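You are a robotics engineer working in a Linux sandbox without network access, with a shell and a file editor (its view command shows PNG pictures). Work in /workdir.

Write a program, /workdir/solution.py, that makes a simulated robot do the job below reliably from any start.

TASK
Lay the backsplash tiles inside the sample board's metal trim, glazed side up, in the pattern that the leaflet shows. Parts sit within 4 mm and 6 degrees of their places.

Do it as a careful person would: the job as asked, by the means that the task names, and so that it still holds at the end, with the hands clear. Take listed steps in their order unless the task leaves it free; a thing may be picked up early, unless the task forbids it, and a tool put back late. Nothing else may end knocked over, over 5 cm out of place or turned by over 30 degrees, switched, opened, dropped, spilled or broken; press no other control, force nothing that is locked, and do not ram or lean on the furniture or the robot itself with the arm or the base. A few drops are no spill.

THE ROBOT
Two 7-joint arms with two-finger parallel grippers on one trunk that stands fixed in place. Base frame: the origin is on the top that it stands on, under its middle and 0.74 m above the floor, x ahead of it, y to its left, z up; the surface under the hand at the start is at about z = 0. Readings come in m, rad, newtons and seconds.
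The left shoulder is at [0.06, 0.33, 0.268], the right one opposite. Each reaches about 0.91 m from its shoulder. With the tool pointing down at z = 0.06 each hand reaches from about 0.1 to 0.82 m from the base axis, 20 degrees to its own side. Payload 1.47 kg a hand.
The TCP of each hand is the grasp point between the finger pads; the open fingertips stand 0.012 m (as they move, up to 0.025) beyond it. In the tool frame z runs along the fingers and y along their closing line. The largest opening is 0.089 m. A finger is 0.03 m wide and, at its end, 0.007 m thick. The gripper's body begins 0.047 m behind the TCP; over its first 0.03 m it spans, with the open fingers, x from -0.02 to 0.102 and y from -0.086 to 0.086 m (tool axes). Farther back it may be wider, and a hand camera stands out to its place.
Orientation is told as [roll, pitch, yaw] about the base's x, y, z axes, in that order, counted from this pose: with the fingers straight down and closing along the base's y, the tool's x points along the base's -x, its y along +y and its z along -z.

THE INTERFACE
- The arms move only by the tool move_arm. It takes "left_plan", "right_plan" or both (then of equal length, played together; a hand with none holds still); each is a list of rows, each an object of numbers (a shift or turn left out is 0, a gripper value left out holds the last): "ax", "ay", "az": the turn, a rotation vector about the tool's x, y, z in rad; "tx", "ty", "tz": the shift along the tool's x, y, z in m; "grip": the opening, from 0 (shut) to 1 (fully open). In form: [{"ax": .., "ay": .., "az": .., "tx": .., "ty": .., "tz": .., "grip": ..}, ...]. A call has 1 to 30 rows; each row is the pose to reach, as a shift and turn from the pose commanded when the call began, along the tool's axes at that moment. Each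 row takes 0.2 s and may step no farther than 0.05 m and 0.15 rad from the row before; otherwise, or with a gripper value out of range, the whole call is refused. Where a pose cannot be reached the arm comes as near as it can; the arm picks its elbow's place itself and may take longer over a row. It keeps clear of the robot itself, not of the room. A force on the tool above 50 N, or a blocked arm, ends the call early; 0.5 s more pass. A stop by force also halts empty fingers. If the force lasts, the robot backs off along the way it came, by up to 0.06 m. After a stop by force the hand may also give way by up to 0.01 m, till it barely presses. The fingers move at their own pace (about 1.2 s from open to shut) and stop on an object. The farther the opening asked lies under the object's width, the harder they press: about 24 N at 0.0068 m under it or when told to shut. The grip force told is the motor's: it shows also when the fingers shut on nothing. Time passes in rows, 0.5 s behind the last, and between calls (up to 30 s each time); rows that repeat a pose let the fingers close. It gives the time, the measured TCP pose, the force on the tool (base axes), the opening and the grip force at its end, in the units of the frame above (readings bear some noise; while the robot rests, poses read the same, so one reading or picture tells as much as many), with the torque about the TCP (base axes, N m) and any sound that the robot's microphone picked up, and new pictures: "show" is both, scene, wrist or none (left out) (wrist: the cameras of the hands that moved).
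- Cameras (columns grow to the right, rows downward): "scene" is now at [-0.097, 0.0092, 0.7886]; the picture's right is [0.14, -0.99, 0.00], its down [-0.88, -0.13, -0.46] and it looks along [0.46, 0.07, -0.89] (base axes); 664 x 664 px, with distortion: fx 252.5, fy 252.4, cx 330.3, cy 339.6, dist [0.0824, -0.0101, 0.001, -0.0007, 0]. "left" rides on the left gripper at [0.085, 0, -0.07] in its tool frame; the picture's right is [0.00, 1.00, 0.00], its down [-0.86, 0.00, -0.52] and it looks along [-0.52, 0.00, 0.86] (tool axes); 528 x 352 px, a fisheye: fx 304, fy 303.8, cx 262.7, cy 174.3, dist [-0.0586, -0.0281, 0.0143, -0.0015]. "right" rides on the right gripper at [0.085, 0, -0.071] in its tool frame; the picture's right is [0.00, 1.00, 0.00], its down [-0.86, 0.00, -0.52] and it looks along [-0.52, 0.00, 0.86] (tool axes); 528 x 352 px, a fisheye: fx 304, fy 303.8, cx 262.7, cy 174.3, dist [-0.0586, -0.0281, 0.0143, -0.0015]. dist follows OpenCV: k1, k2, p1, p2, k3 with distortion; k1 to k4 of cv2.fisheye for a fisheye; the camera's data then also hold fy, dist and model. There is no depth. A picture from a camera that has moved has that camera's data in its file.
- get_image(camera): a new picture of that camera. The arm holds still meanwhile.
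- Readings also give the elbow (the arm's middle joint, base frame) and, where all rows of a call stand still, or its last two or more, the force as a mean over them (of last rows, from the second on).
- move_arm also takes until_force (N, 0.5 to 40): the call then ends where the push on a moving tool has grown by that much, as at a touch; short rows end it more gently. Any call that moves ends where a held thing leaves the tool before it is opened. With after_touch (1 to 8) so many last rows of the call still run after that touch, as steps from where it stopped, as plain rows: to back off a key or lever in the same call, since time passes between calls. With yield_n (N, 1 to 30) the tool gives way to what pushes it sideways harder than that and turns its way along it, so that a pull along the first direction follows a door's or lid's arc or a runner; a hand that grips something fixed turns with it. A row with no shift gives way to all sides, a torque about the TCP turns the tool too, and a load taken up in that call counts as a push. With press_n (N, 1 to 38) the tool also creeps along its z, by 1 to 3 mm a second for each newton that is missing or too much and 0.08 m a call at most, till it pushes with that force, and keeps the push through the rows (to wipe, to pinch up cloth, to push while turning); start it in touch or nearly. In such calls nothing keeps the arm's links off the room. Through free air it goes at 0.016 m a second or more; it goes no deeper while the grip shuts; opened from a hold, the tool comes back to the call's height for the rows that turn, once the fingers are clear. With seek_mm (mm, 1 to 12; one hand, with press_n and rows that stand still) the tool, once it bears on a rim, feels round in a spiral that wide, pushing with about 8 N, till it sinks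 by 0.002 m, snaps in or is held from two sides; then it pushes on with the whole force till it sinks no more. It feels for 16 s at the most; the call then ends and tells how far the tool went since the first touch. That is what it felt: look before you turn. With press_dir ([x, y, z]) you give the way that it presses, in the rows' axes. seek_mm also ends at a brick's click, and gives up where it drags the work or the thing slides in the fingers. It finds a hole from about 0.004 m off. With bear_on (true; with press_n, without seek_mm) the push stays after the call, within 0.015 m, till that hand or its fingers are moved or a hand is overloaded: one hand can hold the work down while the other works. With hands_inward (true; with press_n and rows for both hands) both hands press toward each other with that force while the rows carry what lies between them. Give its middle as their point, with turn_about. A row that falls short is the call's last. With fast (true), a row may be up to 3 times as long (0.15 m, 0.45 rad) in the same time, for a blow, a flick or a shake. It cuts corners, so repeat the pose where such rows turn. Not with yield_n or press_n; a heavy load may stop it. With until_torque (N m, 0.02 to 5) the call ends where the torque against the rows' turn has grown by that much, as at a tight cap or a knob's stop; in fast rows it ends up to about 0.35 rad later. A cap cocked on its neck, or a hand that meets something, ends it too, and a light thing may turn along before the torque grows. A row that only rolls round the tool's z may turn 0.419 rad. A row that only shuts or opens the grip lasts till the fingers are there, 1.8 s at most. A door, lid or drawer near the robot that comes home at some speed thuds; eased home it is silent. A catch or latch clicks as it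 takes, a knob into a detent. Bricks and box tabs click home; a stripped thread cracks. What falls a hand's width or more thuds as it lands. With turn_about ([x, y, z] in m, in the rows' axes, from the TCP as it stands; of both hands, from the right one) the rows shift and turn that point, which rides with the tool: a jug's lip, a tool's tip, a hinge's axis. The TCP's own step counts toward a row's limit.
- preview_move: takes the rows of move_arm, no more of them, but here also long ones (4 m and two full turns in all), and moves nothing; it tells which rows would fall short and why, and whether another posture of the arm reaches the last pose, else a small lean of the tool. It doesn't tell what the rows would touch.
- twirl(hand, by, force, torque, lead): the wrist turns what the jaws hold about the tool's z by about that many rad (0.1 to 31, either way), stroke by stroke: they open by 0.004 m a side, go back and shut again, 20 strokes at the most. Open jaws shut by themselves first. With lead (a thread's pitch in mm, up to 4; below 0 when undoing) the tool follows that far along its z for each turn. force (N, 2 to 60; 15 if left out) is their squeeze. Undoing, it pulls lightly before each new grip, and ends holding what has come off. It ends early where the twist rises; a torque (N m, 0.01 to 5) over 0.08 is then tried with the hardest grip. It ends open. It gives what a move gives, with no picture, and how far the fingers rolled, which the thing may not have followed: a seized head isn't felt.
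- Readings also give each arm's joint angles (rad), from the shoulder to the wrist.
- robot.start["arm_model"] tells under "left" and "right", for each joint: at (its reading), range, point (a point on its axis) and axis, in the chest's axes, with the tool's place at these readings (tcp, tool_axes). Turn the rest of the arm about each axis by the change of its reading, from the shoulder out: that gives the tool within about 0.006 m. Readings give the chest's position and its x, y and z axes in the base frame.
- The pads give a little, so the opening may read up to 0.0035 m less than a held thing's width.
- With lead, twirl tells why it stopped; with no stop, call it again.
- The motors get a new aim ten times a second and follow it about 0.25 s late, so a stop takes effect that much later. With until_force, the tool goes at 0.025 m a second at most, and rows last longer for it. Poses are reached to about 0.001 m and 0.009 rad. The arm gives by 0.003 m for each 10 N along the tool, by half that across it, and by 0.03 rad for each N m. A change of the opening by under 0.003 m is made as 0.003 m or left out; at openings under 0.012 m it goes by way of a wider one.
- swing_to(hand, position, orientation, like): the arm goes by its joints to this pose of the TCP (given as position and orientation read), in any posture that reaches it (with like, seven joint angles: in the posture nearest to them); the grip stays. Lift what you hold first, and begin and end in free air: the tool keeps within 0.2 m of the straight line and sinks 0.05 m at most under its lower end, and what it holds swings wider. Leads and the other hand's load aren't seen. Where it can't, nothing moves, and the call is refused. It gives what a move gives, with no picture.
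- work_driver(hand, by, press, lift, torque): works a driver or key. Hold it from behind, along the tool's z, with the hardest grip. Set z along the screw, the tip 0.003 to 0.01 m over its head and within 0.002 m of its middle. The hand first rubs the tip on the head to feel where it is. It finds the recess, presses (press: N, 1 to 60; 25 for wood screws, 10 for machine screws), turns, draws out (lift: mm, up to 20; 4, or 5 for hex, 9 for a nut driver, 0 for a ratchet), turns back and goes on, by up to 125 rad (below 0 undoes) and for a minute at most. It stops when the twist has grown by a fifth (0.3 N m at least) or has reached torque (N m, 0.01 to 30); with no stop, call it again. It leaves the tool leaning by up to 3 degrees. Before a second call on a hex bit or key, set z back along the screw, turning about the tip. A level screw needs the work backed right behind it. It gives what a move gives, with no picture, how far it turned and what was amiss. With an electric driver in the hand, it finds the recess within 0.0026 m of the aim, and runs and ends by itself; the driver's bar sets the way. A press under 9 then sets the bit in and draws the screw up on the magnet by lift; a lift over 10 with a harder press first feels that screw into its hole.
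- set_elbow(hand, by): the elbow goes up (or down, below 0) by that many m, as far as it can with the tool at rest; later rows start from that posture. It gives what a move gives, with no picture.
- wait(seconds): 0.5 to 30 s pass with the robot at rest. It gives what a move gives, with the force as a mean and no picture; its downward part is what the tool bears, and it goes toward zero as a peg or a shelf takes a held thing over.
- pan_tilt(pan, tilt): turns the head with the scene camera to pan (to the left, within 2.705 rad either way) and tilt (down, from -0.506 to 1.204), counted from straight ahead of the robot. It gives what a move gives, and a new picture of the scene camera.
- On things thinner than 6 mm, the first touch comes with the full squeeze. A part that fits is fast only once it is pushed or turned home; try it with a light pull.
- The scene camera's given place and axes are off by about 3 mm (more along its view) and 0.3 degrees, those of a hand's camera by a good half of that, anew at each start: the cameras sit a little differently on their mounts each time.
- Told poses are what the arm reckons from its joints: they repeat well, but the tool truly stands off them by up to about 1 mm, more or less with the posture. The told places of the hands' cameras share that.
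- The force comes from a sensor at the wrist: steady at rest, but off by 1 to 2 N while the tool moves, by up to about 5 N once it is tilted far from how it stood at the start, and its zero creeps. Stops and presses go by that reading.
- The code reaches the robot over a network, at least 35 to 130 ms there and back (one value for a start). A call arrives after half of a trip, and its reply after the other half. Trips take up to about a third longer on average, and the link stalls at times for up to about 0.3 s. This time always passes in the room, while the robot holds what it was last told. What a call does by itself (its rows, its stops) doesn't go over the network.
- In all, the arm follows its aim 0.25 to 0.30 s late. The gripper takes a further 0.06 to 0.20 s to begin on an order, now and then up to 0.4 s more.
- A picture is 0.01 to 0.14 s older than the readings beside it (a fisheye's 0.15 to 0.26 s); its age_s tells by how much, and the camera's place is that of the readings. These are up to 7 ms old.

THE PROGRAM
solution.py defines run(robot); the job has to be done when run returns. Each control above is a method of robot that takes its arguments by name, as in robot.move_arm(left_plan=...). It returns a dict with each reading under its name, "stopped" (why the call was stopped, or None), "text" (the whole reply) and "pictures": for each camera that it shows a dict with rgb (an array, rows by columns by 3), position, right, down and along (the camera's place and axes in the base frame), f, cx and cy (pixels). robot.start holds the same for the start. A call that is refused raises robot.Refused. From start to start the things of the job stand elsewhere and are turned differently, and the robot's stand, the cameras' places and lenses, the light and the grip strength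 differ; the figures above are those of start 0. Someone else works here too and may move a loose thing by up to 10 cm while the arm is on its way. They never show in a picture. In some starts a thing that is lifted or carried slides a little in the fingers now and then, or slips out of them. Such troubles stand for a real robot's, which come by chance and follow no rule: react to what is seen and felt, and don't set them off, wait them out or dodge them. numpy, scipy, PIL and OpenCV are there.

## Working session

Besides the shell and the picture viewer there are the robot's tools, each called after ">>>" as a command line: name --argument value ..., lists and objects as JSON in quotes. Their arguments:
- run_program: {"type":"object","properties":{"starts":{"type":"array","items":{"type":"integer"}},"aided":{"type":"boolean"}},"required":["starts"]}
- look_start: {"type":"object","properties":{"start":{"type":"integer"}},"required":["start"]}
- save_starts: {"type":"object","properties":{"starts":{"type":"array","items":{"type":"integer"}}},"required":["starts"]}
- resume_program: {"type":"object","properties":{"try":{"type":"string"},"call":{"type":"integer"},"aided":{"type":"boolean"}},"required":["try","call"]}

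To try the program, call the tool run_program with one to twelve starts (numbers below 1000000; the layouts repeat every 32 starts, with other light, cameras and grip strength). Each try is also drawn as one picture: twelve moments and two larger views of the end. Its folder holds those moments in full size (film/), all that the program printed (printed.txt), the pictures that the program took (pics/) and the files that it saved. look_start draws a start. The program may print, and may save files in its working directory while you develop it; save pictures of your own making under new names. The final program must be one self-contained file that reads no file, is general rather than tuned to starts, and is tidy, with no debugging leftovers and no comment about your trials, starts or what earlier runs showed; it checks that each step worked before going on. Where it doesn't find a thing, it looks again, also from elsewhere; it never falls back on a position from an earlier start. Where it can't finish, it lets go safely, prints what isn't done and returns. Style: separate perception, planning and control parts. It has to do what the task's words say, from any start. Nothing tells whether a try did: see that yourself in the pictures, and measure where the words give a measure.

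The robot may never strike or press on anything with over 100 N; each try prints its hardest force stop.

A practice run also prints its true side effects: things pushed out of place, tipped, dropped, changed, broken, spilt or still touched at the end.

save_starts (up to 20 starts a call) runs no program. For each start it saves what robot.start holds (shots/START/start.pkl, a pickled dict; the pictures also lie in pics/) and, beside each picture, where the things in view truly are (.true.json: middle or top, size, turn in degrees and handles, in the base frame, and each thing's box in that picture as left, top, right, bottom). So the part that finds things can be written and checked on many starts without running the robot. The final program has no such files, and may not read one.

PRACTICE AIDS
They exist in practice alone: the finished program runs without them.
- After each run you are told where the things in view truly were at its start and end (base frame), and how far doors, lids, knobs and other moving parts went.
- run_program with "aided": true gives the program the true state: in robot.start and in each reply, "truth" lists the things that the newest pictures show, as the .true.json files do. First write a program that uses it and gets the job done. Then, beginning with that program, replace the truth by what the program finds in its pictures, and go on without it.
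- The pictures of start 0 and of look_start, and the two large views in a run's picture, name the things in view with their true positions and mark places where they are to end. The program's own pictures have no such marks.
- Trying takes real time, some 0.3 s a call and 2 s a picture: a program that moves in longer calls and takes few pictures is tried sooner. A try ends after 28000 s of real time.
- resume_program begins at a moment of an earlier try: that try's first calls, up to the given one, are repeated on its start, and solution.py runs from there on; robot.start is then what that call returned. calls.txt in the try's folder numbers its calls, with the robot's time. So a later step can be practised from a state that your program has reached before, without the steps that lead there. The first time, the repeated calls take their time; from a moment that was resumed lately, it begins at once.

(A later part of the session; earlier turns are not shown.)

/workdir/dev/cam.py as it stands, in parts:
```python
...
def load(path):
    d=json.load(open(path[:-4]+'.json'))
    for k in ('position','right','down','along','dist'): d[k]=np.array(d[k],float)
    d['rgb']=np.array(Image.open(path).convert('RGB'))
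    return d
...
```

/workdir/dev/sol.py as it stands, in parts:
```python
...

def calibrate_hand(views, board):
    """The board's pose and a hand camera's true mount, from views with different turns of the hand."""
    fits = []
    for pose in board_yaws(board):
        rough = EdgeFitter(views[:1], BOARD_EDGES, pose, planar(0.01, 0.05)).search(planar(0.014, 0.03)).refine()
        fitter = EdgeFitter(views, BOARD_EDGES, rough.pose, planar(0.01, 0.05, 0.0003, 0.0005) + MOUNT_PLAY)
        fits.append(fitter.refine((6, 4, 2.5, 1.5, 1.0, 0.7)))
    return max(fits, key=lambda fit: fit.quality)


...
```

View /workdir/runs/011_start2/film.png

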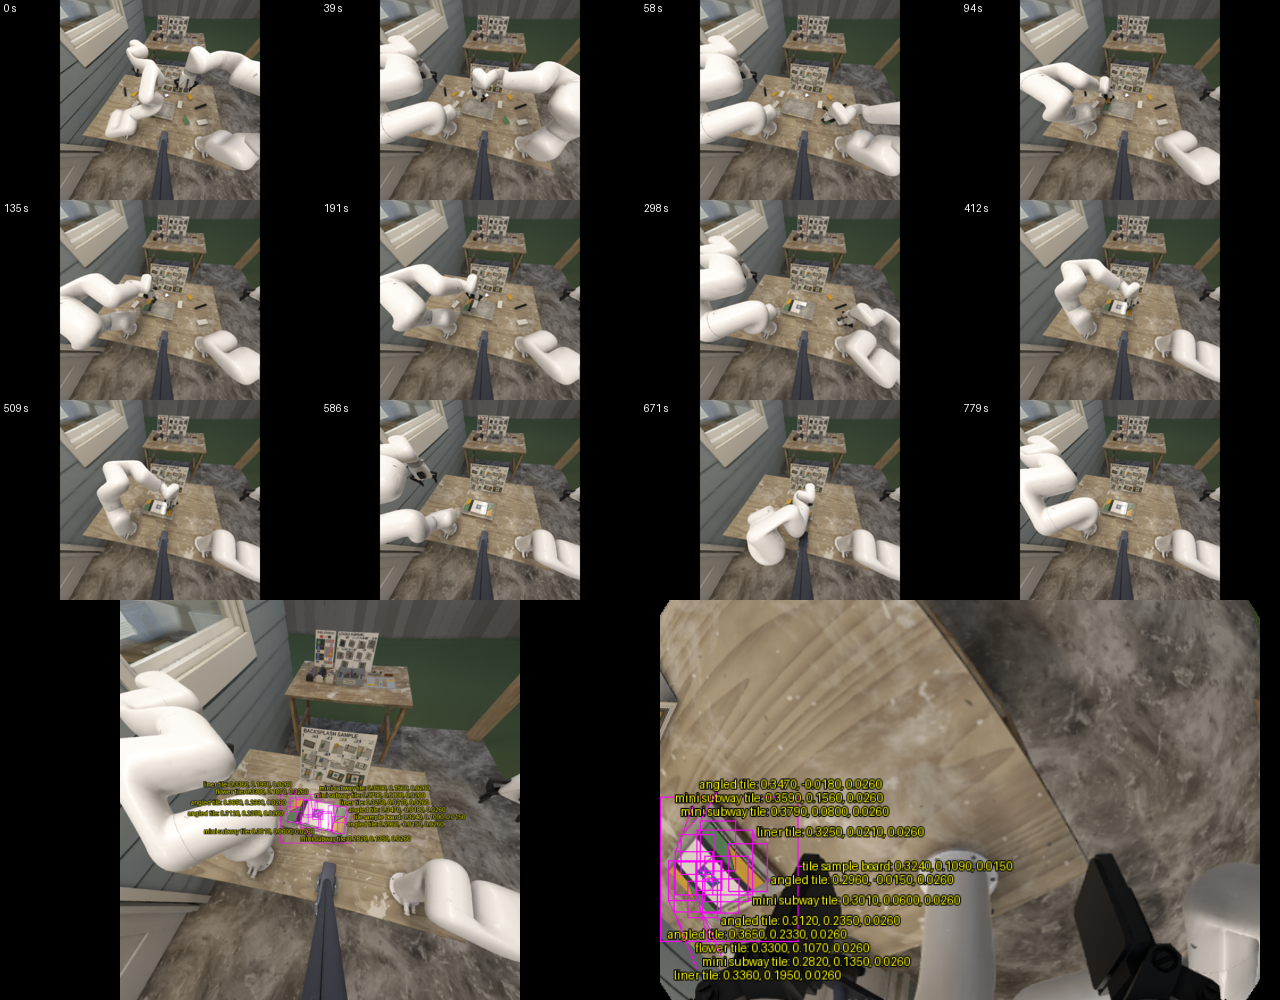

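```bash
cd /workdir; mkdir -p keep/r11; for s in 0 2 3; do cp -r runs/011_start$s keep/r11/$s; rm -rf keep/r11/$s/film; done; du -sh keep/r11; df -h . | tail -1; ls keep/r11/0 keep/r11/0/pics | head -30; grep -v -e entry_and -e picture -e settle -e refit_ -e '  insert' -e '  seat' -e '  pick' -e '^  ->' runs/011_start0/trace.txt | cut -c1-200 | sed 's/stopped in row.*tool got//' | tail -75
```

```text
86M	keep/r11
/dev/vda        252G  2.0G   80G   3% /
keep/r11/0:
calls.txt
film.png
log.json
pics
printed.txt
solution.py
start.pkl
trace.txt

keep/r11/0/pics:
000_left.json
000_left.png
000_right.json
000_right.png
000_scene.json
000_scene.png
006_scene.json
006_scene.png
007_left.json
007_left.png
008_right.json
008_right.png
010_left.json
010_left.png
013_left.json
013_left.png
015_left.json
015_left.png
020_right.json
 #490 preview: left hand would fall short: row 3, 4 (row 3: the arm would meet the robot's body; short by 0.053 m and 0.0 rad; another posture of the arm reaches the last pose)
 #491 preview: left hand would fall short: row 3, 4 (row 3: the arm would meet the robot's body; short by 0.053 m and 0.0 rad; another posture of the arm reaches the last pose)
 #492 preview: left hand would fall short: row 3, 4 (row 3: the arm would meet the robot's body; short by 0.053 m and 0.0 rad; another posture of the arm reaches the last pose)
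 #493 preview: left hand would fall short: row 3, 4 (row 3: the arm would meet the robot's body; short by 0.053 m and 0.0 rad; another posture of the arm reaches the last pose)
 #494 preview: left hand would fall short: row 3, 4 (row 3: the arm would meet the robot's body; short by 0.053 m and 0.0 rad; another posture of the arm reaches the last pose)
 #495 preview: left hand would fall short: row 3, 4 (row 3: the arm would meet the robot's body; short by 0.053 m and 0.0 rad; another posture of the arm reaches the last pose)
 #496 preview: left hand would fall short: row 3, 4 (row 3: the arm would meet the robot's body; short by 0.053 m and 0.0 rad; another posture of the arm reaches the last pose)
 #497 preview: left hand would fall short: row 3, 4 (row 3: the arm would meet the robot's body; short by 0.053 m and 0.0 rad; another posture of the arm reaches the last pose)
 #498 preview: left hand would fall short: row 3, 4 (row 3: the arm would meet the robot's body; short by 0.053 m and 0.0 rad; another posture of the arm reaches the last pose)
 #499 preview: left hand would fall short: row 3 (row 3: the arm would meet the robot's body; short by 0.04 m and 0.0 rad; another posture of the arm reaches the last pose)
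 #500 preview: left hand would fall short: row 3 (row 3: the arm would meet the robot's body; short by 0.038 m and 0.0 rad; another posture of the arm reaches the last pose)
 #501 preview: left hand would fall short: row 3 (row 3: the arm would meet the robot's body; short by 0.04 m and 0.0 rad; another posture of the arm reaches the last pose)
 #502 preview: left hand would fall short: row 3 (row 3: the arm would meet the robot's body; short by 0.038 m and 0.0 rad; another posture of the arm reaches the last pose)
 #503 preview: left hand would fall short: row 3 (row 3: the arm would meet the robot's body; short by 0.04 m and 0.0 rad; another posture of the arm reaches the last pose)
 #504 preview: left hand would fall short: row 3 (row 3: the arm would meet the robot's body; short by 0.038 m and 0.0 rad; another posture of the arm reaches the last pose)
 #505 preview: left hand would fall short: row 3 (row 3: the arm would meet the robot's body; short by 0.048 m and 0.0 rad; another posture of the arm reaches the last pose)
 #506 preview: left hand would fall short: row 3 (row 3: the arm would meet the robot's body; short by 0.048 m and 0.0 rad; another posture of the arm reaches the last pose)
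 #507 preview: left hand would fall short: row 3 (row 3: the arm would meet the robot's body; short by 0.048 m and 0.0 rad; another posture of the arm reaches the last pose)
 choose_tiles  -> [green(225.5 487.1 12.0 | -71.50 t0.0)q0.82]
 #511 preview: left hand would fall short: row 3, 4 (row 3: the arm would meet the robot's body; short by 0.053 m and 0.0 rad; another posture of the arm reaches the last pose)
 #512 preview: left hand would fall short: row 3, 4 (row 3: the arm would meet the robot's body; short by 0.06 m and 0.0 rad; another posture of the arm reaches the last pose)
 #513 preview: left hand would fall short: row 3, 4 (row 3: the arm would meet the robot's body; short by 0.053 m and 0.0 rad; another posture of the arm reaches the last pose)
 #514 preview: left hand would fall short: row 3, 4 (row 3: the arm would meet the robot's body; short by 0.06 m and 0.0 rad; another posture of the arm reaches the last pose)
 #515 preview: left hand would fall short: row 3, 4 (row 3: the arm would meet the robot's body; short by 0.053 m and 0.0 rad; another posture of the arm reaches the last pose)
 #516 preview: left hand would fall short: row 3, 4 (row 3: the arm would meet the robot's body; short by 0.06 m and 0.0 rad; another posture of the arm reaches the last pose)
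 #517 preview: left hand would fall short: row 3, 4 (row 3: the arm would meet the robot's body; short by 0.053 m and 0.0 rad; another posture of the arm reaches the last pose)
 #518 preview: left hand would fall short: row 3, 4 (row 3: the arm would meet the robot's body; short by 0.053 m and 0.0 rad; another posture of the arm reaches the last pose)
 #519 preview: left hand would fall short: row 3, 4 (row 3: the arm would meet the robot's body; short by 0.053 m and 0.0 rad; another posture of the arm reaches the last pose)
 #520 preview: left hand would fall short: row 3, 4 (row 3: the arm would meet the robot's body; short by 0.053 m and 0.0 rad; another posture of the arm reaches the last pose)
 #521 preview: left hand would fall short: row 3, 4 (row 3: the arm would meet the robot's body; short by 0.053 m and 0.0 rad; another posture of the arm reaches the last pose)
 #522 preview: left hand would fall short: row 3, 4 (row 3: the arm would meet the robot's body; short by 0.053 m and 0.0 rad; another posture of the arm reaches the last pose)
 #523 preview: left hand would fall short: row 3, 4 (row 3: the arm would meet the robot's body; short by 0.053 m and 0.0 rad; another posture of the arm reaches the last pose)
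 #524 preview: left hand would fall short: row 3, 4 (row 3: the arm would meet the robot's body; short by 0.053 m and 0.0 rad; another posture of the arm reaches the last pose)
 #525 preview: left hand would fall short: row 3, 4 (row 3: the arm would meet the robot's body; short by 0.053 m and 0.0 rad; another posture of the arm reaches the last pose)
 #526 preview: left hand would fall short: row 3, 4 (row 3: the arm would meet the robot's body; short by 0.053 m and 0.0 rad; another posture of the arm reaches the last pose)
 #527 preview: left hand would fall short: row 3, 4 (row 3: the arm would meet the robot's body; short by 0.053 m and 0.0 rad; another posture of the arm reaches the last pose)
 #528 preview: left hand would fall short: row 3, 4 (row 3: the arm would meet the robot's body; short by 0.053 m and 0.0 rad; another posture of the arm reaches the last pose)
 #529 preview: left hand would fall short: row 3 (row 3: the arm would meet the robot's body; short by 0.04 m and 0.0 rad; another posture of the arm reaches the last pose)
 #530 preview: left hand would fall short: row 3 (row 3: the arm would meet the robot's body; short by 0.038 m and 0.0 rad; another posture of the arm reaches the last pose)
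 #531 preview: left hand would fall short: row 3 (row 3: the arm would meet the robot's body; short by 0.04 m and 0.0 rad; another posture of the arm reaches the last pose)
 #532 preview: left hand would fall short: row 3 (row 3: the arm would meet the robot's body; short by 0.038 m and 0.0 rad; another posture of the arm reaches the last pose)
 #533 preview: left hand would fall short: row 3 (row 3: the arm would meet the robot's body; short by 0.04 m and 0.0 rad; another posture of the arm reaches the last pose)
 #534 preview: left hand would fall short: row 3 (row 3: the arm would meet the robot's body; short by 0.038 m and 0.0 rad; another posture of the arm reaches the last pose)
 #535 preview: left hand would fall short: row 3 (row 3: the arm would meet the robot's body; short by 0.048 m and 0.0 rad; another posture of the arm reaches the last pose)
 #536 preview: left hand would fall short: row 3 (row 3: the arm would meet the robot's body; short by 0.048 m and 0.0 rad; another posture of the arm reaches the last pose)
 #537 preview: left hand would fall short: row 3 (row 3: the arm would meet the robot's body; short by 0.048 m and 0.0 rad; another posture of the arm reaches the last pose)
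 choose_tiles  -> [green(225.5 487.1 12.0 | -71.47 t0.0)q0.82]
 #541 preview: left hand would fall short: row 3, 4 (row 3: the arm would meet the robot's body; short by 0.053 m and 0.0 rad; another posture of the arm reaches the last pose)
 #542 preview: left hand would fall short: row 3, 4 (row 3: the arm would meet the robot's body; short by 0.06 m and 0.0 rad; another posture of the arm reaches the last pose)
 #543 preview: left hand would fall short: row 3, 4 (row 3: the arm would meet the robot's body; short by 0.053 m and 0.0 rad; another posture of the arm reaches the last pose)
 #544 preview: left hand would fall short: row 3, 4 (row 3: the arm would meet the robot's body; short by 0.06 m and 0.0 rad; another posture of the arm reaches the last pose)
 #545 preview: left hand would fall short: row 3, 4 (row 3: the arm would meet the robot's body; short by 0.053 m and 0.0 rad; another posture of the arm reaches the last pose)
 #546 preview: left hand would fall short: row 3, 4 (row 3: the arm would meet the robot's body; short by 0.06 m and 0.0 rad; another posture of the arm reaches the last pose)
 #547 preview: left hand would fall short: row 3, 4 (row 3: the arm would meet the robot's body; short by 0.053 m and 0.0 rad; another posture of the arm reaches the last pose)
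 #548 preview: left hand would fall short: row 3, 4 (row 3: the arm would meet the robot's body; short by 0.053 m and 0.0 rad; another posture of the arm reaches the last pose)
 #549 preview: left hand would fall short: row 3, 4 (row 3: the arm would meet the robot's body; short by 0.053 m and 0.0 rad; another posture of the arm reaches the last pose)
 #550 preview: left hand would fall short: row 3, 4 (row 3: the arm would meet the robot's body; short by 0.053 m and 0.0 rad; another posture of the arm reaches the last pose)
 #551 preview: left hand would fall short: row 3, 4 (row 3: the arm would meet the robot's body; short by 0.053 m and 0.0 rad; another posture of the arm reaches the last pose)
 #552 preview: left hand would fall short: row 3, 4 (row 3: the arm would meet the robot's body; short by 0.053 m and 0.0 rad; another posture of the arm reaches the last pose)
 #553 preview: left hand would fall short: row 3, 4 (row 3: the arm would meet the robot's body; short by 0.053 m and 0.0 rad; another posture of the arm reaches the last pose)
 #554 preview: left hand would fall short: row 3, 4 (row 3: the arm would meet the robot's body; short by 0.053 m and 0.0 rad; another posture of the arm reaches the last pose)
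 #555 preview: left hand would fall short: row 3, 4 (row 3: the arm would meet the robot's body; short by 0.053 m and 0.0 rad; another posture of the arm reaches the last pose)
 #556 preview: left hand would fall short: row 3, 4 (row 3: the arm would meet the robot's body; short by 0.053 m and 0.0 rad; another posture of the arm reaches the last pose)
 #557 preview: left hand would fall short: row 3, 4 (row 3: the arm would meet the robot's body; short by 0.053 m and 0.0 rad; another posture of the arm reaches the last pose)
 #558 preview: left hand would fall short: row 3, 4 (row 3: the arm would meet the robot's body; short by 0.053 m and 0.0 rad; another posture of the arm reaches the last pose)
 #559 preview: left hand would fall short: row 3 (row 3: the arm would meet the robot's body; short by 0.04 m and 0.0 rad; another posture of the arm reaches the last pose)
 #560 preview: left hand would fall short: row 3 (row 3: the arm would meet the robot's body; short by 0.038 m and 0.0 rad; another posture of the arm reaches the last pose)
 #561 preview: left hand would fall short: row 3 (row 3: the arm would meet the robot's body; short by 0.04 m and 0.0 rad; another posture of the arm reaches the last pose)
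 #562 preview: left hand would fall short: row 3 (row 3: the arm would meet the robot's body; short by 0.038 m and 0.0 rad; another posture of the arm reaches the last pose)
 #563 preview: left hand would fall short: row 3 (row 3: the arm would meet the robot's body; short by 0.04 m and 0.0 rad; another posture of the arm reaches the last pose)
 #564 preview: left hand would fall short: row 3 (row 3: the arm would meet the robot's body; short by 0.038 m and 0.0 rad; another posture of the arm reaches the last pose)
 #565 preview: left hand would fall short: row 3 (row 3: the arm would meet the robot's body; short by 0.048 m and 0.0 rad; another posture of the arm reaches the last pose)
 #566 preview: left hand would fall short: row 3 (row 3: the arm would meet the robot's body; short by 0.048 m and 0.0 rad; another posture of the arm reaches the last pose)
 #567 preview: left hand would fall short: row 3 (row 3: the arm would meet the robot's body; short by 0.048 m and 0.0 rad; another posture of the arm reaches the last pose)
 choose_tiles  -> [green(225.6 487.1 12.0 | -71.44 t0.0)q0.83]
```

```bash
cd /workdir; cat > dev/tr.sh <<'E'
#!/bin/bash
# tr.sh run_dir: short trace
grep -v -e entry_and -e ' picture ' -e settle -e refit_ -e '  insert' -e '  seat' -e '  pick' -e '^ *-> [(\[.]' $1/trace.txt | sed 's/stopped in row.*tool got//; s/preview: \(.*\) hand would fall short:.*(row [0-9]*: \([^;]*\);.*/preview \1 \2/; s/#[0-9]* preview/preview/; s/ t0\.0//g; s/on board $//; s/\(carry\|drag\) [a-z]* \(Carry\|Drag\)/\2/' | uniq -c | sed 's/^ *1 //; s/^ *\([0-9]*\) /x\1/' | cut -c1-${W:-190}
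E
chmod +x dev/tr.sh; dev/tr.sh runs/011_start0 | tail -n +14 | head -90
```

```text
grep: Unmatched [, [^, [:, [., or [=
```

```bash
cd /workdir; sed -i "s/-e '^ \*-> \[(\\\\\[\.\]'/-e '^ *-> [([.][^.=]' -e '^ *-> \\\\.'/" dev/tr.sh; cat dev/tr.sh | cut -c1-200; dev/tr.sh runs/011_start0 | tail -n +14 | head -90
```

```text
#!/bin/bash
# tr.sh run_dir: short trace
grep -v -e entry_and -e ' picture ' -e settle -e refit_ -e '  insert' -e '  seat' -e '  pick' -e '^ *-> [([.][^.=]' -e '^ *-> \.' $1/trace.txt | sed 's/stopped in row.*tool got//; s/preview: \(.*\) hagrep: Unmatched [, [^, [:, [., or [=
```

```bash
cd /workdir; cat > dev/tr.py <<'E'
"""tr.py run_dir [from] [to]: short trace"""
import sys,re,itertools
L=open(sys.argv[1]+'/trace.txt').read().splitlines();out=[]
for l in L:
    s=l.strip()
    if s.startswith(('entry_and','settle','refit_','insert','seat','pick','-> (','-> [(','-> .','[ 0','[-0','find_','calibrate','-> True')) or ' picture ' in s: continue
    l=re.sub(r'stopped in row.*tool got','touch',l);l=re.sub(r'#\d+ preview: (\w+) hand would fall short:.*?\(row \d+: ([^;]*);.*',r'preview \1 \2',l)
    l=re.sub(r' t0\.0|on board $| o0\.\d+','',l);l=re.sub(r'(carry|drag) \w+ (Carry|Drag)',r'\2',l)
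    out.append(l[:170])
out=[(k if (n:=len(list(g)))==1 else f'{k} x{n}') for k,g in itertools.groupby(out)]
print('\n'.join(out[int(sys.argv[2]) if len(sys.argv)>2 else 0:int(sys.argv[3]) if len(sys.argv)>3 else None]))
E
rm dev/tr.sh; python3 dev/tr.py runs/011_start0 0 100
```

```text
choose_tiles  -> [liner(439.2 560.7 12.0 | 44.42)q0.97, white(408.2 298.1 12.0 | 128.69)q0.97, white(482.7 -160.3 12.0 | 26.13)q0.96, flower(515.4 342.6 12.0 | 88.15)q0.9
fill 0
 Carry right green(375.7 -183.0 12.0 | -19.85)q0.89 hold(0.0 -16.0 18.6 | -90.00) c0.00 to(400.9 64.1 32.0 | 178.32) slot 0
   update green (375.7 -183.0 12.0 | -19.85) -> green(375.6 -181.9 12.0 | -20.17)q0.77 
   update white (482.7 -160.3 12.0 | 26.13) -> white(482.1 -159.8 12.0 | 26.32)q0.00 
   update green (400.9 64.8 32.0 | 178.31) -> green(399.0 64.4 32.0 | 177.58)q0.85 on board (-123.3 -25.8 32.0 | -0.76)
fill 1
 Carry right yellow(445.0 -331.9 12.0 | -35.94)q0.93 hold(0.0 -16.0 18.6 | 90.00) c0.00 to(399.3 13.1 32.0 | -1.67) slot 1
   update yellow (445.0 -331.9 12.0 | -35.94) -> yellow(443.6 -332.4 12.0 | -35.68)q0.90 
   update yellow (399.8 12.5 32.0 | -1.80) -> yellow(398.9 13.3 32.0 | -1.61)q0.90 on board (-124.4 25.4 32.0 | -179.95)
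fill 2
 Carry right liner(266.4 -365.5 12.0 | 88.44)q0.90 hold(0.0 0.0 20.7 | -90.00) c0.00 to(362.7 39.7 32.0 | 178.33) slot 2
   update liner (266.4 -365.5 12.0 | 88.44) -> liner(264.2 -365.5 12.0 | 88.17)q0.86 
   update liner (361.9 40.1 32.0 | 178.46) -> liner(361.6 39.9 38.0 | 177.93 t4.5)q0.57 on board (-86.2 0.0 38.0 | -0.44 t4.5)
 Drag left liner(361.6 39.9 38.0 | 177.93 t4.5)q0.90 touch(361.7 41.9 62.5 | 46.29) by [0.     0.0001]
  #97 stop: touch [0.361, 0.0417, 0.0566] F [0.1, -0.3, 0.1] T [0.04, 0.02, 0.0] w 0.0 []
  #98 stop: None [0.3611, 0.0416, 0.0565] F [-2.3, 0.9, 7.8] T [0.08, 0.09, -0.01] w 0.0 []
  peek [0.3617 0.0398 0.038 ] 0.14 left
  update liner (361.7 39.8 38.0 | 177.93 t4.5) -> liner(362.3 39.9 34.8 | 179.67 t3.8)q0.64 on board (-86.9 0.1 34.8 | 1.30 t3.8)
 Drag left liner(362.3 39.9 34.8 | 179.67 t3.8)q0.90 touch(362.3 41.9 59.1 | 46.34) by [-0.0007  0.0002]
  #105 stop: touch [0.3619, 0.0416, 0.0568] F [0.2, -0.2, 0.1] T [0.03, 0.03, 0.02] w 0.0 []
  #106 stop: None [0.362, 0.0416, 0.0567] F [-0.1, -0.3, 6.6] T [0.0, 0.07, -0.01] w 0.0 []
  peek [0.3624 0.0399 0.0348] 0.14 left
  update liner (362.4 39.9 34.8 | 179.67 t3.8) -> liner(362.6 40.1 34.6 | 179.76 t4.0)q0.64 on board (-87.2 -0.1 34.6 | 1.40 t4.0)
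 Drag left liner(362.6 40.1 34.6 | 179.76 t4.0)q0.90 touch(362.6 38.1 59.2 | 45.99) by [-0.001 -0.   ]
  #113 stop: touch [0.3625, 0.0378, 0.0567] F [0.3, -0.1, 0.0] T [0.02, 0.04, 0.0] w 0.0 []
  #114 stop: None [0.3625, 0.0377, 0.0566] F [0.1, -0.4, 6.2] T [-0.02, 0.13, -0.01] w 0.0 []
  peek [0.3626 0.04   0.0346] 0.14 left
  update liner (362.6 40.0 34.6 | 179.76 t4.0) -> liner(362.2 40.3 34.8 | 179.81 t4.1)q0.65 on board (-86.8 -0.3 34.8 | 1.44 t4.1)
 Drag left liner(362.2 40.3 34.8 | 179.81 t4.1)q0.90 touch(362.2 38.3 59.3 | 45.97) by [-0.0006 -0.0002]
  #121 stop: touch [0.3628, 0.0384, 0.0568] F [-0.5, -0.1, 1.0] T [0.05, 0.0, 0.0] w 0.0 []
  #122 stop: None [0.3623, 0.0383, 0.0567] F [-1.2, 1.3, 7.1] T [0.07, 0.04, 0.01] w 0.0 []
  peek [0.3617 0.0402 0.0348] 0.14 left
  update liner (361.7 40.2 34.8 | 179.81 t4.1) -> liner(362.8 39.0 35.1 | 179.47 t3.6)q0.59 on board (-87.4 0.9 35.1 | 1.11 t3.6)
 Drag left liner(362.8 39.0 35.1 | 179.47 t3.6)q0.90 touch(362.8 41.0 59.4 | 46.30) by [-0.0012  0.0011]
  #129 stop: touch [0.3637, 0.0413, 0.0567] F [-0.1, 0.0, 1.1] T [0.04, 0.05, 0.01] w 0.0 []
  #130 stop: None [0.3632, 0.0411, 0.0567] F [-1.9, -0.1, 11.2] T [0.09, -0.01, 0.04] w 0.0 []
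  peek [0.3623 0.0388 0.0351] 0.14 left
  update liner (362.3 38.8 35.1 | 179.47 t3.6) -> liner(361.1 38.7 32.0 | 178.45)q0.77 on board (-85.7 1.2 32.0 | 0.09)
fill 3
 Carry left white(408.2 298.1 12.0 | 128.69)q0.97 hold(0.0 0.0 18.6 | -90.00) c0.00 to(324.7 16.0 32.0 | -1.63) slot 3
   update white (408.2 298.1 12.0 | 128.69) -> white(408.8 295.6 12.0 | 128.66)q0.87 
   update flower (515.4 342.6 12.0 | 88.15) -> flower(518.1 340.3 12.0 | 88.35)q0.00 
   update white (324.8 13.5 32.0 | -1.78) -> white(323.6 14.0 32.0 | -1.41)q0.95 on board (-47.9 25.4 32.0 | -179.66)
fill 4
 Carry right white(482.7 -160.3 12.0 | 26.13)q0.96 hold(0.0 0.0 18.6 | -90.00) c0.00 to(303.0 90.1 32.0 | 88.26) slot 4
   update white (482.7 -160.3 12.0 | 26.13) -> white(481.4 -159.8 12.0 | 25.98)q0.72 
   update white (300.4 92.9 32.0 | 88.47) -> white(300.7 92.4 32.0 | 88.54)q0.93 on board (-24.2 -50.4 32.0 | -89.78)
fill 5
 Carry left flower(515.4 342.6 12.0 | 88.15)q0.96 hold(0.0 0.0 18.6 | -90.00) c0.00 to(275.0 42.7 32.0 | -1.68) slot 5
   update flower (515.4 342.6 12.0 | 88.15) -> flower(515.9 341.6 12.0 | 88.36)q0.82 
   update flower (275.7 41.6 32.0 | -1.51) -> flower(276.2 41.8 32.0 | -1.68)q0.73 on board (0.3 -0.6 32.0 | 179.95)
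fill 6
 Carry left white(244.5 -222.0 12.0 | 93.14)q0.91 hold(0.0 0.0 18.6 | 90.00) c0.00 to(250.1 -8.0 32.0 | 88.37) slot 6
   update white (244.5 -222.0 12.0 | 93.14) -> white(244.9 -222.2 12.0 | 93.12)q0.82 
   update white (249.9 -8.9 32.0 | 88.38) -> white(250.0 -8.8 32.0 | 88.29)q0.75 on board (25.5 50.5 32.0 | -90.06)
fill 7
 Carry right white(232.2 310.1 12.0 | 53.81)q0.92 hold(0.0 0.0 18.6 | 90.00) c0.00 to(227.7 67.5 32.0 | -1.65) slot 7
   update white (232.2 310.1 12.0 | 53.81) -> white(231.4 308.6 12.0 | 53.89)q0.54 
   update white (225.3 68.5 32.0 | -1.60) -> white(225.2 68.5 32.0 | -1.58)q0.94 on board (50.3 -24.6 32.0 | -179.94)
fill 8
 Carry left liner(439.2 560.7 12.0 | 44.42)q0.97 hold(0.0 0.0 20.7 | -90.00) c0.00 to(187.3 45.0 32.0 | -1.64) slot 8
   update liner (439.2 560.7 12.0 | 44.42) -> liner(438.0 559.5 12.0 | 43.55)q0.42 
   lose liner(439.2 560.7 12.0 | 44.42)q0.97 [0.4392 0.5607 0.012 ]
    search liner [0.4392 0.5607 0.012 ]
     peek [0.4392 0.5607 0.012 ] 0.2
     choose_tiles  -> [liner(438.9 557.0 12.0 | 43.51)q0.80]
 Carry left liner(438.9 557.0 12.0 | 43.51)q0.80 hold(0.0 0.0 20.7 | -90.00) c0.00 to(187.3 45.0 32.0 | -1.64) slot 8
   update liner (438.9 557.0 12.0 | 43.51) -> liner(438.8 558.6 12.0 | 43.57)q0.83 
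   update yellow (535.5 440.1 12.0 | -90.44) -> yellow(535.5 440.1 12.0 | -90.44)q0.00 
   update liner (188.5 43.9 32.0 | -1.73) -> liner(188.0 44.2 32.0 | -1.78)q0.67 on board (88.4 -0.4 32.0 | 179.85)
fill 9
 Carry left yellow(535.5 440.1 12.0 | -90.44)q0.91 hold(0.0 -16.0 18.6 | 90.00) c0.00 to(152.1 70.2 32.0 | 178.37) slot 9
   update yellow (535.5 440.1 12.0 | -90.44) -> yellow(535.0 437.8 12.0 | -91.19)q0.72 
   update yellow (151.2 71.2 32.0 | 178.00) -> yellow(151.7 71.1 32.0 | 178.15)q0.86 on board (125.0 -26.5 32.0 | -0.11)
fill 10
 Drag left green(170.5 432.0 12.0 | -72.86)q0.82 touch(165.8 432.2 37.1 | 133.94 t24.1) by [0.0566 0.0566]
  peek [0.1705 0.432  0.012 ] 0.14 left
  update green (170.5 432.0 12.0 | -72.86) -> green(170.7 431.5 12.0 | -71.79)q0.82 
  #294 stop: touch [0.1667, 0.4315, 0.0363] F [0.5, 0.3, 1.3] T [-0.06, 0.2, -0.04] w 0.0 []
  #295 stop: None [0.2224, 0.4875, 0.036] F [-3.3, -2.1, 7.0] T [-0.15, 0.26, -0.02] w 0.0 []
  peek [0.2264 0.4875 0.012 ] 0.14 left
  update green (226.4 487.5 12.0 | -71.79) -> green(225.9 486.0 12.0 | -71.89)q0.71 
 preview left the arm would meet the robot's body x27
 choose_tiles  -> [green(225.4 487.3 12.0 | -71.51)q0.83]
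 preview left the arm would meet the robot's body x27
 choose_tiles  -> [green(225.5 487.1 12.0 | -71.41)q0.81]
 preview left the arm would meet the robot's body x27
 choose_tiles  -> [green(225.4 487.2 12.0 | -71.60)q0.82]
 preview left the arm would meet the robot's body x27
 choose_tiles  -> [green(225.5 487.1 12.0 | -71.36)q0.82]
 preview left the arm would meet the robot's body x27
 choose_tiles  -> [green(225.6 487.2 12.0 | -71.61)q0.82]
 preview left the arm would meet the robot's body x27
 choose_tiles  -> [green(225.5 487.1 12.0 | -71.49)q0.83]
 preview left the arm would meet the robot's body x27
 choose_tiles  -> [green(225.5 487.1 12.0 | -71.50)q0.82]
 preview left the arm would meet the robot's body x27
 choose_tiles  -> [green(225.5 487.1 12.0 | -71.47)q0.82]
 preview left the arm would meet the robot's body x27
```

```bash
cd /workdir; cat > dev/j.py <<'E'
import json,sys,numpy as np
np.set_printoptions(precision=2,suppress=True,linewidth=200)
L=json.load(open(sys.argv[1]+'/log.json'));a,b=int(sys.argv[2]),int(sys.argv[3]);last={}
for i,c in enumerate(L,1):
    r=c.get('reply',{})
    for s in('left','right'):
        if s+'_joint angles' in r:
            q=np.array(r[s+'_joint angles'])
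            if a<=i<=b and (s not in last or np.abs(q-last[s]).max()>0.15):
                print(i,c['name'],s,np.array(r[s+'_position']),q,np.array(r[s+'_elbow']));last[s]=q
E
python3 dev/j.py keep/r11/0 150 340 | grep left; python3 - <<'E'
import json
L=json.load(open('/workdir/keep/r11/0/log.json'))
for c in L[300:303]:
    print(c['name'],c['reply']['text'][:400] if c['name']=='preview_move' else '', [{k:round(v,3) for k,v in r.items()} for r in c['args'].get('left_plan',[])][:6])
E
```

```text
150 move_arm left [0.32 0.01 0.06] [-1.14 -0.29  2.05  2.44  0.45  0.62 -1.05] [0.06 0.21 0.54]
152 move_arm left [0.32 0.01 0.12] [-0.92  0.15  1.8   2.4  -0.22  0.79 -0.56] [0.12 0.33 0.56]
154 move_arm left [0.31 0.5  0.33] [-2.53  0.99  2.43  2.25 -0.58  1.71  0.67] [-0.1   0.49  0.46]
181 move_arm left [0.52 0.34 0.07] [-1.23  0.64  1.25  2.23 -0.83  0.89  0.53] [0.17 0.49 0.49]
186 move_arm left [0.27 0.04 0.08] [-0.78  0.65  1.67  2.57 -0.9   0.88 -0.01] [0.22 0.41 0.51]
195 move_arm left [0.28 0.04 0.13] [-0.89  0.69  1.87  2.52 -0.8   1.04 -0.05] [0.21 0.44 0.5 ]
198 move_arm left [ 0.24 -0.22  0.07] [ 0.36  1.05  1.22  1.67 -1.06  1.22 -1.25] [0.29 0.19 0.4 ]
203 move_arm left [ 0.25 -0.01  0.08] [-0.49  0.89  1.59  2.44 -1.07  1.09 -1.33] [0.29 0.39 0.45]
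218 move_arm left [ 0.25 -0.01  0.13] [-0.56  0.89  1.75  2.41 -0.98  1.18 -1.38] [0.27 0.4  0.46]
220 move_arm left [0.31 0.5  0.33] [-2.48  1.    2.42  2.24 -0.61  1.74  0.7 ] [-0.1   0.5   0.46]
239 move_arm left [0.44 0.56 0.07] [-1.9   1.22  1.56  2.22 -1.29  1.35 -0.5 ] [0.02 0.61 0.37]
242 move_arm left [0.44 0.56 0.2 ] [-2.    0.91  1.79  2.11 -0.9   1.41  0.68] [0.01 0.56 0.46]
245 move_arm left [0.44 0.56 0.07] [-1.9   1.22  1.56  2.23 -1.29  1.34 -0.52] [0.02 0.61 0.37]
250 move_arm left [0.19 0.04 0.08] [-0.74  0.83  1.81  2.7  -1.    1.    0.29] [0.25 0.43 0.47]
268 move_arm left [0.19 0.04 0.12] [-0.81  0.89  1.99  2.67 -0.89  1.15  0.25] [0.24 0.45 0.47]
271 move_arm left [0.52 0.44 0.07] [-1.49  1.04  1.44  2.13 -1.16  1.2   0.52] [0.13 0.58 0.41]
276 move_arm left [0.15 0.08 0.08] [-0.91  0.93  1.96  2.87 -1.02  1.05  0.35] [0.23 0.48 0.46]
287 move_arm left [0.15 0.09 0.13] [-0.96  1.04  2.15  2.83 -0.87  1.23  0.32] [0.23 0.5  0.44]
291 move_arm left [0.23 0.49 0.14] [-2.72  1.53  2.13  2.85 -1.02  1.69  0.92] [-0.19  0.49  0.31]
293 move_arm left [0.17 0.43 0.07] [-2.85  1.04  1.91  2.91 -0.81  1.44  2.29] [-0.16  0.45  0.43]
294 move_arm left [0.17 0.43 0.04] [-2.79  0.98  1.75  2.92 -0.93  1.32  2.31] [-0.15  0.46  0.44]
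295 move_arm left [0.22 0.49 0.04] [-2.45  0.89  1.57  2.66 -0.88  1.28  2.29] [-0.08  0.52  0.45]
296 move_arm left [0.22 0.49 0.07] [-2.54  0.9   1.72  2.65 -0.79  1.36  2.27] [-0.1   0.5   0.46]
298 move_arm left [0.23 0.49 0.14] [-2.74  1.52  2.13  2.85 -1.02  1.68  0.92] [-0.19  0.48  0.31]
327 move_arm left [0.31 0.5  0.33] [-2.31  1.14  2.39  2.22 -0.7   1.85  0.83] [-0.08  0.54  0.42]
preview_move left hand would fall short: row 3, 4 (row 3: the arm would meet the robot's body; short by 0.06 m and 0.0 rad; another posture of the arm reaches the last pose) [{'tx': -0.006, 'ty': -0.002, 'tz': 0.02, 'ax': 0.002, 'ay': -0.001, 'az': 0.776}, {'tx': -0.013, 'ty': -0.004, 'tz': 0.041, 'ax': 0.0, 'ay': 0.0, 'az': 1.555}, {'tx': -0.013, 'ty': -0.004, 'tz': 0.104, 'ax': 0.0, 'ay': 0.0, 'az': 1.555}, {'tx': -0.008, 'ty': -0.024, 'tz': 0.104, 'ax': 0.0, 'ay': 0.0, 'az': 1.555}]
preview_move left hand would fall short: row 3, 4 (row 3: the arm would meet the robot's body; short by 0.064 m and 0.0 rad; another posture of the arm reaches the last pose) [{'tx': -0.006, 'ty': -0.002, 'tz': 0.02, 'ax': 0.002, 'ay': 0.001, 'az': -0.79}, {'tx': -0.013, 'ty': -0.004, 'tz': 0.041, 'ax': 0.0, 'ay': 0.0, 'az': -1.585}, {'tx': -0.013, 'ty': -0.004, 'tz': 0.104, 'ax': -0.0, 'ay': -0.0, 'az': -1.585}, {'tx': -0.008, 'ty': -0.024, 'tz': 0.104, 'ax': -0.0, 'ay': -0.0, 'az': -1.585}]
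preview_move left hand would fall short: row 3, 4 (row 3: the arm would meet the robot's body; short by 0.06 m and 0.0 rad; another posture of the arm reaches the last pose) [{'tx': -0.006, 'ty': -0.002, 'tz': 0.02, 'ax': 0.002, 'ay': -0.001, 'az': 0.776}, {'tx': -0.013, 'ty': -0.004, 'tz': 0.041, 'ax': 0.0, 'ay': 0.0, 'az': 1.555}, {'tx': -0.013, 'ty': -0.004, 'tz': 0.104, 'ax': 0.0, 'ay': 0.0, 'az': 1.555}, {'tx': -0.008, 'ty': -0.024, 'tz': 0.104, 'ax': 0.0, 'ay': 0.0, 'az': 1.555}]
```

```bash
cd /workdir; python3 dev/tr.py runs/011_start2 | grep -v -e 'peek' -e 'stop: None' | cut -c1-150 | head -130
```

```text
choose_tiles  -> [white(423.6 -122.1 12.0 | 87.12)q0.96, liner(475.5 572.5 12.0 | 119.83)q0.94, liner(441.4 -348.1 12.0 | 33.08)q0.94, white(261.7 -34
fill 0
 Carry right green(253.7 -185.2 12.0 | -60.19)q0.81 hold(0.0 -16.0 18.6 | 90.00) c0.00 to(312.9 235.5 32.0 | -93.69) slot 0
   update green (253.7 -185.2 12.0 | -60.19) -> green(253.7 -185.2 12.0 | -61.05)q0.77 
   update green (311.6 235.4 32.0 | -93.53) -> green(311.9 234.8 32.0 | -94.34)q0.69 on board (-124.1 -25.8 32.0 | -0.69)
fill 1
 Carry left yellow(470.8 446.3 12.0 | -102.98)q0.91 hold(0.0 -16.0 18.6 | -90.00) c0.00 to(363.1 232.4 32.0 | 86.35) slot 1
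   update yellow (470.8 446.3 12.0 | -102.98) -> yellow(473.1 445.5 12.0 | -103.32)q0.74 
   update white (483.7 356.6 12.0 | 83.32) -> white(485.0 354.2 12.0 | 82.82)q0.62 
   update yellow (364.8 232.3 32.0 | 86.26) -> yellow(364.9 233.2 32.0 | 86.51)q0.82 on board (-126.5 25.5 32.0 | -179.75)
fill 2
 Carry left liner(475.5 572.5 12.0 | 119.83)q0.94 hold(0.0 0.0 20.7 | -90.00) c0.00 to(336.9 196.0 32.0 | 86.26) slot 2
   update liner (475.5 572.5 12.0 | 119.83) -> liner(479.2 572.0 12.0 | 119.72)q0.85 
   update liner (336.9 195.3 32.0 | 86.42) -> liner(337.4 193.8 35.7 | 87.34 t2.5)q0.59 on board (-85.6 0.8 35.7 | -178.94 t2.5)
 Drag left liner(337.4 193.8 35.7 | 87.34 t2.5)q0.94 touch(335.4 193.9 60.1 | 63.66) by [-0.0006  0.0018]
  #78 stop: touch [0.336, 0.1942, 0.0563] F [-0.2, 0.0, 0.8] T [-0.01, -0.02, 0.0] w 0.0 []
  update liner (337.6 194.5 35.7 | 87.34 t2.5) -> liner(339.1 195.6 38.2 | 85.93 t3.5)q0.65 on board (-87.5 2.4 38.2 | 179.65 t3.5)
 Drag left liner(339.1 195.6 38.2 | 85.93 t3.5)q0.94 touch(337.1 195.8 62.4 | 64.11) by [-0.0023  0.    ]
  update liner (339.1 195.6 38.2 | 85.93 t3.5) -> liner(339.4 196.2 36.9 | 86.49 t2.5)q0.60 on board (-88.2 2.7 36.9 | -179.78 t2.5)
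 Drag left liner(339.4 196.2 36.9 | 86.49 t2.5)q0.94 touch(337.4 196.3 61.2 | 64.23) by [-0.0027 -0.0006]
  #93 stop: touch [0.3378, 0.1961, 0.0566] F [-0.1, 0.3, 0.1] T [-0.06, -0.02, 0.01] w 0.0 []
  update liner (338.0 195.3 36.9 | 86.49 t2.5) -> liner(336.2 193.3 32.0 | 86.95)q0.61 on board (-85.1 -0.3 32.0 | -179.33)
fill 3
 Carry left white(485.0 354.2 12.0 | 82.82)q0.93 hold(0.0 0.0 18.6 | -90.00) c0.00 to(359.2 156.7 32.0 | 86.28) slot 3
   update white (485.0 354.2 12.0 | 82.82) -> white(484.8 354.9 12.0 | 83.10)q0.75 
   update white (359.8 154.7 32.0 | 86.16) -> white(359.8 154.2 32.0 | 86.18)q0.84 on board (-47.9 25.5 32.0 | 179.87)
fill 4
 Carry left white(325.9 376.4 12.0 | 70.32)q0.92 hold(0.0 0.0 18.6 | -90.00) c0.00 to(283.0 136.2 32.0 | -3.69) slot 4
   update white (325.9 376.4 12.0 | 70.32) -> white(325.6 376.7 12.0 | 70.40)q0.89 
   #128 stop: touch [0.326, 0.3767, 0.0326] F [-0.3, -0.7, 1.6] T [0.02, 0.04, 0.04] w 0.0628 []
 Carry left white(423.6 -122.1 12.0 | 87.12)q0.96 hold(0.0 0.0 18.6 | -90.00) c0.00 to(283.0 136.2 32.0 | 176.31) slot 4
   update white (423.6 -122.1 12.0 | 87.12) -> white(424.8 -122.5 12.0 | 87.00)q0.93 
   update white (281.6 135.0 32.0 | 176.06) -> white(283.2 134.2 32.0 | 175.22)q0.82 on board (-22.4 -49.4 32.0 | -91.05)
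fill 5
 Carry left flower(525.9 50.9 12.0 | 37.83)q0.91 hold(0.0 0.0 18.6 | -90.00) c0.00 to(331.0 108.6 32.0 | -3.73) slot 5
   update flower (525.9 50.9 12.0 | 37.83) -> flower(525.1 54.3 12.0 | 36.37)q0.84 
   update flower (330.6 107.5 32.0 | -3.79) -> flower(331.0 106.9 32.0 | -5.46)q0.72 on board (1.5 0.4 32.0 | 88.24)
fill 6
 Carry left white(325.6 376.7 12.0 | 70.40)q0.92 hold(0.0 12.0 18.6 | -90.00) c0.18 to(379.0 80.2 32.0 | -3.69) slot 6
   update white (325.6 376.7 12.0 | 70.40) -> white(326.1 382.9 12.0 | 70.42)q0.00 
   lose white(325.6 376.7 12.0 | 70.40)q0.92 [0.3256 0.3767 0.012 ]
    search white [0.3256 0.3767 0.012 ]
     choose_tiles  -> [white(376.3 415.9 12.0 | 70.36)q0.93]
 Carry left white(376.3 415.9 12.0 | 70.36)q0.93 hold(0.0 12.0 18.6 | -90.00) c0.18 to(379.0 80.2 32.0 | -3.69) slot 6
   update white (376.3 415.9 12.0 | 70.36) -> white(376.4 416.3 12.0 | 70.33)q0.80 
   update white (380.0 78.8 32.0 | -3.69) -> white(379.8 78.5 32.0 | -3.77)q0.84 on board (26.4 50.4 32.0 | 89.95)
fill 7
 Carry right white(261.7 -347.5 12.0 | 22.70)q0.93 hold(0.0 -12.0 18.6 | 90.00) c0.18 to(303.1 59.8 32.0 | 86.28) slot 7
   update white (261.7 -347.5 12.0 | 22.70) -> white(261.7 -346.2 12.0 | 22.52)q0.86 
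   update white (300.4 60.4 32.0 | 86.51) -> white(300.3 60.4 32.0 | 86.56)q0.92 on board (51.4 -25.8 32.0 | -179.81)
fill 8
 Carry right liner(441.4 -348.1 12.0 | 33.08)q0.94 hold(0.0 0.0 20.7 | 90.00) c0.00 to(323.7 22.8 32.0 | 86.36) slot 8
   update liner (441.4 -348.1 12.0 | 33.08) -> liner(442.6 -347.5 12.0 | 32.59)q0.77 
   update liner (324.5 21.8 32.0 | 86.25) -> liner(324.4 21.3 32.0 | 85.72)q0.71 on board (88.6 -0.0 32.0 | 179.38)
fill 9
 Carry right yellow(567.5 -224.9 12.0 | -63.72)q0.90 hold(0.0 -16.0 18.6 | 90.00) c0.00 to(296.8 -13.4 32.0 | -93.65) slot 9
   update yellow (567.5 -224.9 12.0 | -63.72) -> yellow(565.7 -225.0 12.0 | -63.50)q0.86 
   update yellow (295.7 -15.0 32.0 | -93.99) -> yellow(295.6 -14.5 32.0 | -93.81)q0.74 on board (125.2 -25.9 32.0 | 0.01)
fill 10
 Drag left green(153.4 493.6 12.0 | -26.45)q0.83 touch(152.8 492.5 37.3 | 150.22 t12.5) by [0.0129 0.0483]
  update green (153.4 493.6 12.0 | -26.45) -> green(153.3 493.0 12.0 | -26.56)q0.79 
  #274 stop: touch [0.1534, 0.4932, 0.0367] F [0.3, 0.0, 0.2] T [0.01, 0.06, 0.0] w 0.0 []
  update green (165.6 541.4 12.0 | -26.56) -> green(165.3 537.8 12.0 | -26.26)q0.72 
 Carry left green(165.3 537.8 12.0 | -26.26)q0.83 hold(0.0 -16.0 18.6 | 90.00) c0.00 to(346.8 -17.7 32.0 | 86.18) slot 10
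   update green (165.3 537.8 12.0 | -26.26) -> green(165.6 538.3 12.0 | -26.54)q0.68 
   #295 stop: touch [0.3645, -0.02, 0.0596] F [0.2, 0.2, -0.1] T [-0.05, -0.02, 0.02] w 0.0488 []
   #299 stop: touch [0.3649, -0.0205, 0.0598] F [-0.1, 0.4, 0.1] T [-0.07, -0.04, 0.02] w 0.0488 []
   #303 stop: touch [0.366, -0.0198, 0.0596] F [0.0, 0.0, 0.0] T [-0.07, 0.0, 0.01] w 0.0488 []
   #312 stop: touch [0.3647, -0.0201, 0.0595] F [0.0, 0.0, -0.1] T [-0.04, -0.02, 0.02] w 0.0488 []
   #316 stop: touch [0.3659, -0.021, 0.0595] F [-0.2, 0.3, 0.5] T [-0.05, 0.0, 0.0] w 0.0488 []
   #322 stop: touch [0.3661, -0.0181, 0.0598] F [-0.3, 0.1, -1.2] T [-0.03, -0.04, 0.0] w 0.0488 []
  set_aside left green(165.6 538.3 12.0 | -26.54)q0.83 (16.7 -0.2 18.6 | 90.24) (165.6 538.3 12.0 | -26.54)
   set_down left green(165.6 538.3 12.0 | -26.54)q0.83 (16.7 -0.2 18.6 | 90.24) (165.6 538.3 12.0 | -26.54)
    update green (165.4 538.0 12.0 | -26.67) -> green(166.4 536.5 12.0 | -26.52)q0.67 
  check_board 
   check_tile . 0
    update green (313.2 234.3 32.0 | -93.92) -> green(313.5 235.1 32.0 | -93.49)q0.90 on board (-125.2 -25.8 32.0 | 0.15)
   check_tile . 1
    update yellow (364.7 232.7 32.0 | 86.49) -> yellow(365.1 232.6 32.0 | 86.24)q0.88 on board (-126.0 25.9 32.0 | 179.88)
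   check_tile . 2
    update liner (336.3 193.4 32.0 | 87.03) -> liner(336.4 193.9 32.0 | 87.37)q0.58 on board (-85.6 -0.3 32.0 | -178.99)
   check_tile . 3
    update white (359.8 154.9 32.0 | 86.22) -> white(359.6 155.4 32.0 | 86.37)q0.77 on board (-48.6 25.2 32.0 | -179.99)
   check_tile . 4
    update white (283.4 134.0 32.0 | 175.31) -> white(285.0 134.0 37.9 | 172.27 t7.4)q0.57 on board (-22.5 -47.8 37.9 | -94.09 t7.4)
    update white (283.4 134.0 32.0 | 175.31) -> white(282.9 134.8 32.0 | 175.49)q0.81 on board (-23.2 -49.9 32.0 | -90.88)
   check_tile . 5
    update flower (331.4 107.3 32.0 | -4.57) -> flower(330.3 108.7 37.2 | -3.46 t14.8)q0.76 on board (-0.2 -0.9 37.2 | 90.17 t14.8)
    update flower (331.4 107.3 32.0 | -4.57) -> flower(330.8 107.4 32.0 | -4.28)q0.62 on board (1.1 -0.4 32.0 | 89.35)
   check_tile . 6
    update white (380.0 78.7 32.0 | -3.68) -> white(379.8 79.1 32.0 | -3.66)q0.64 on board (25.9 50.3 32.0 | 90.01)
   check_tile . 7
    update white (302.3 58.4 32.0 | 86.50) -> white(303.7 56.5 38.0 | 85.89 t4.0)q0.61 on board (53.3 -24.3 38.0 | 179.56 t4.0)
    update white (302.3 58.4 32.0 | 86.50) -> white(304.8 57.1 36.3 | 87.14 t4.1)q0.71 on board (52.7 -23.2 36.3 | -179.19 t4.1)
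   check_tile . 8
    update liner (325.6 19.9 32.0 | 85.96) -> liner(329.1 16.3 47.6 | 87.10 t29.3)q0.36 on board (91.8 3.6 47.6 | -179.23 t29.3)
    update liner (325.6 19.9 32.0 | 85.96) -> liner(331.5 12.4 45.2 | 86.76 t28.3)q0.38 on board (95.5 6.3 45.2 | -179.57 t28.3)
    lose liner(325.6 19.9 32.0 | 85.96)q1.00 [0.3256 0.0199 0.032 ]
     search liner [0.3256 0.0199 0.032 ]
      choose_tiles  -> [liner(329.6 19.0 41.1 | 86.29 t8.1)q0.68]
   check_tile . 9
    update yellow (297.5 -15.4 32.0 | -93.75) -> yellow(298.5 -16.4 36.0 | -94.13 t3.2)q0.78 on board (126.3 -24.8 36.0 | -0.46 t3.2)
    update yellow (297.5 -15.4 32.0 | -93.75) -> yellow(296.9 -15.3 32.0 | -93.75)q0.91 on board (125.4 -26.4 32.0 | -0.07)
 choose_tiles  -> [green(166.5 537.1 12.0 | -26.33)q0.84, liner(326.3 34.9 44.0 | 86.88)q0.59]
 Carry left green(166.5 537.1 12.0 | -26.33)q0.84 hold(0.0 -16.0 18.6 | 90.00) c0.00 to(348.7 -18.2 32.0 | 86.32) slot 10
   update green (166.5 537.1 12.0 | -26.33) -> green(166.2 536.6 12.0 | -26.63)q0.70 
   #370 stop: touch [0.3645, -0.0159, 0.0633] F [0.1, 0.4, 0.1] T [-0.02, -0.03, 0.0] w 0.0488 []
   #374 stop: touch [0.3647, -0.0163, 0.0632] F [0.1, 0.0, -0.2] T [-0.03, -0.04, -0.01] w 0.0488 []
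   #383 stop: touch [0.3651, -0.0163, 0.0634] F [-0.2, 0.0, 0.0] T [-0.03, -0.01, 0.01] w 0.0488 []
   #393 stop: touch [0.3632, -0.0165, 0.0634] F [0.1, 0.2, -0.9] T [-0.05, -0.01, 0.0] w 0.0488 []
   update green (348.6 -17.8 32.0 | 86.16) -> green(345.3 -15.9 38.2 | 85.82 t4.6)q0.72 on board (122.9 21.5 38.2 | 179.39 t4.6)
 Drag right green(345.3 -15.9 38.2 | 85.82 t4.6)q0.84 touch(360.9 -17.0 63.8 | 136.09) by [ 0.0037 -0.0023]
  update green (345.3 -15.9 38.2 | 85.82 t4.6) -> green(347.9 -17.9 32.0 | 86.58)q0.89 on board (124.7 24.2 32.0 | -179.85)
check_board 
 check_tile . 0
  update green (313.3 235.0 32.0 | -93.47) -> green(313.3 234.9 32.0 | -93.51)q0.89 on board (-125.2 -25.8 32.0 | 0.11)
 check_tile . 1
  update yellow (364.9 232.4 32.0 | 86.26) -> yellow(365.0 232.4 32.0 | 86.29)q0.87 on board (-125.9 25.9 32.0 | 179.91)
 check_tile . 2
  update liner (336.2 193.8 32.0 | 87.39) -> liner(336.2 194.9 32.0 | 86.40)q0.66 on board (-86.7 -0.4 32.0 | -179.98)
 check_tile . 3
  update white (359.4 155.2 32.0 | 86.39) -> white(359.4 155.5 32.0 | 86.77)q0.82 on board (-48.8 25.3 32.0 | -179.61)
 check_tile . 4
  update white (282.7 134.6 32.0 | 175.50) -> white(279.5 135.4 32.0 | 176.38)q0.66 on board (-23.8 -53.2 32.0 | -90.00)
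  update white (282.7 134.6 32.0 | 175.50) -> white(283.0 135.4 32.0 | 175.65)q0.78 on board (-23.9 -49.8 32.0 | -90.73)
 check_tile . 5
  update flower (330.7 107.2 32.0 | -4.27) -> flower(330.2 108.6 37.5 | -3.11 t14.9)q0.74 on board (-0.2 -0.9 37.5 | 90.51 t14.9)
  update flower (330.7 107.2 32.0 | -4.27) -> flower(330.7 107.7 32.0 | -3.74)q0.69 on board (0.7 -0.4 32.0 | 89.89)
 check_tile . 6
  update white (379.9 78.9 32.0 | -3.67) -> white(382.3 72.7 48.9 | -2.23 t9.1)q0.55 on board (31.9 53.0 48.9 | 91.45 t9.1)
```

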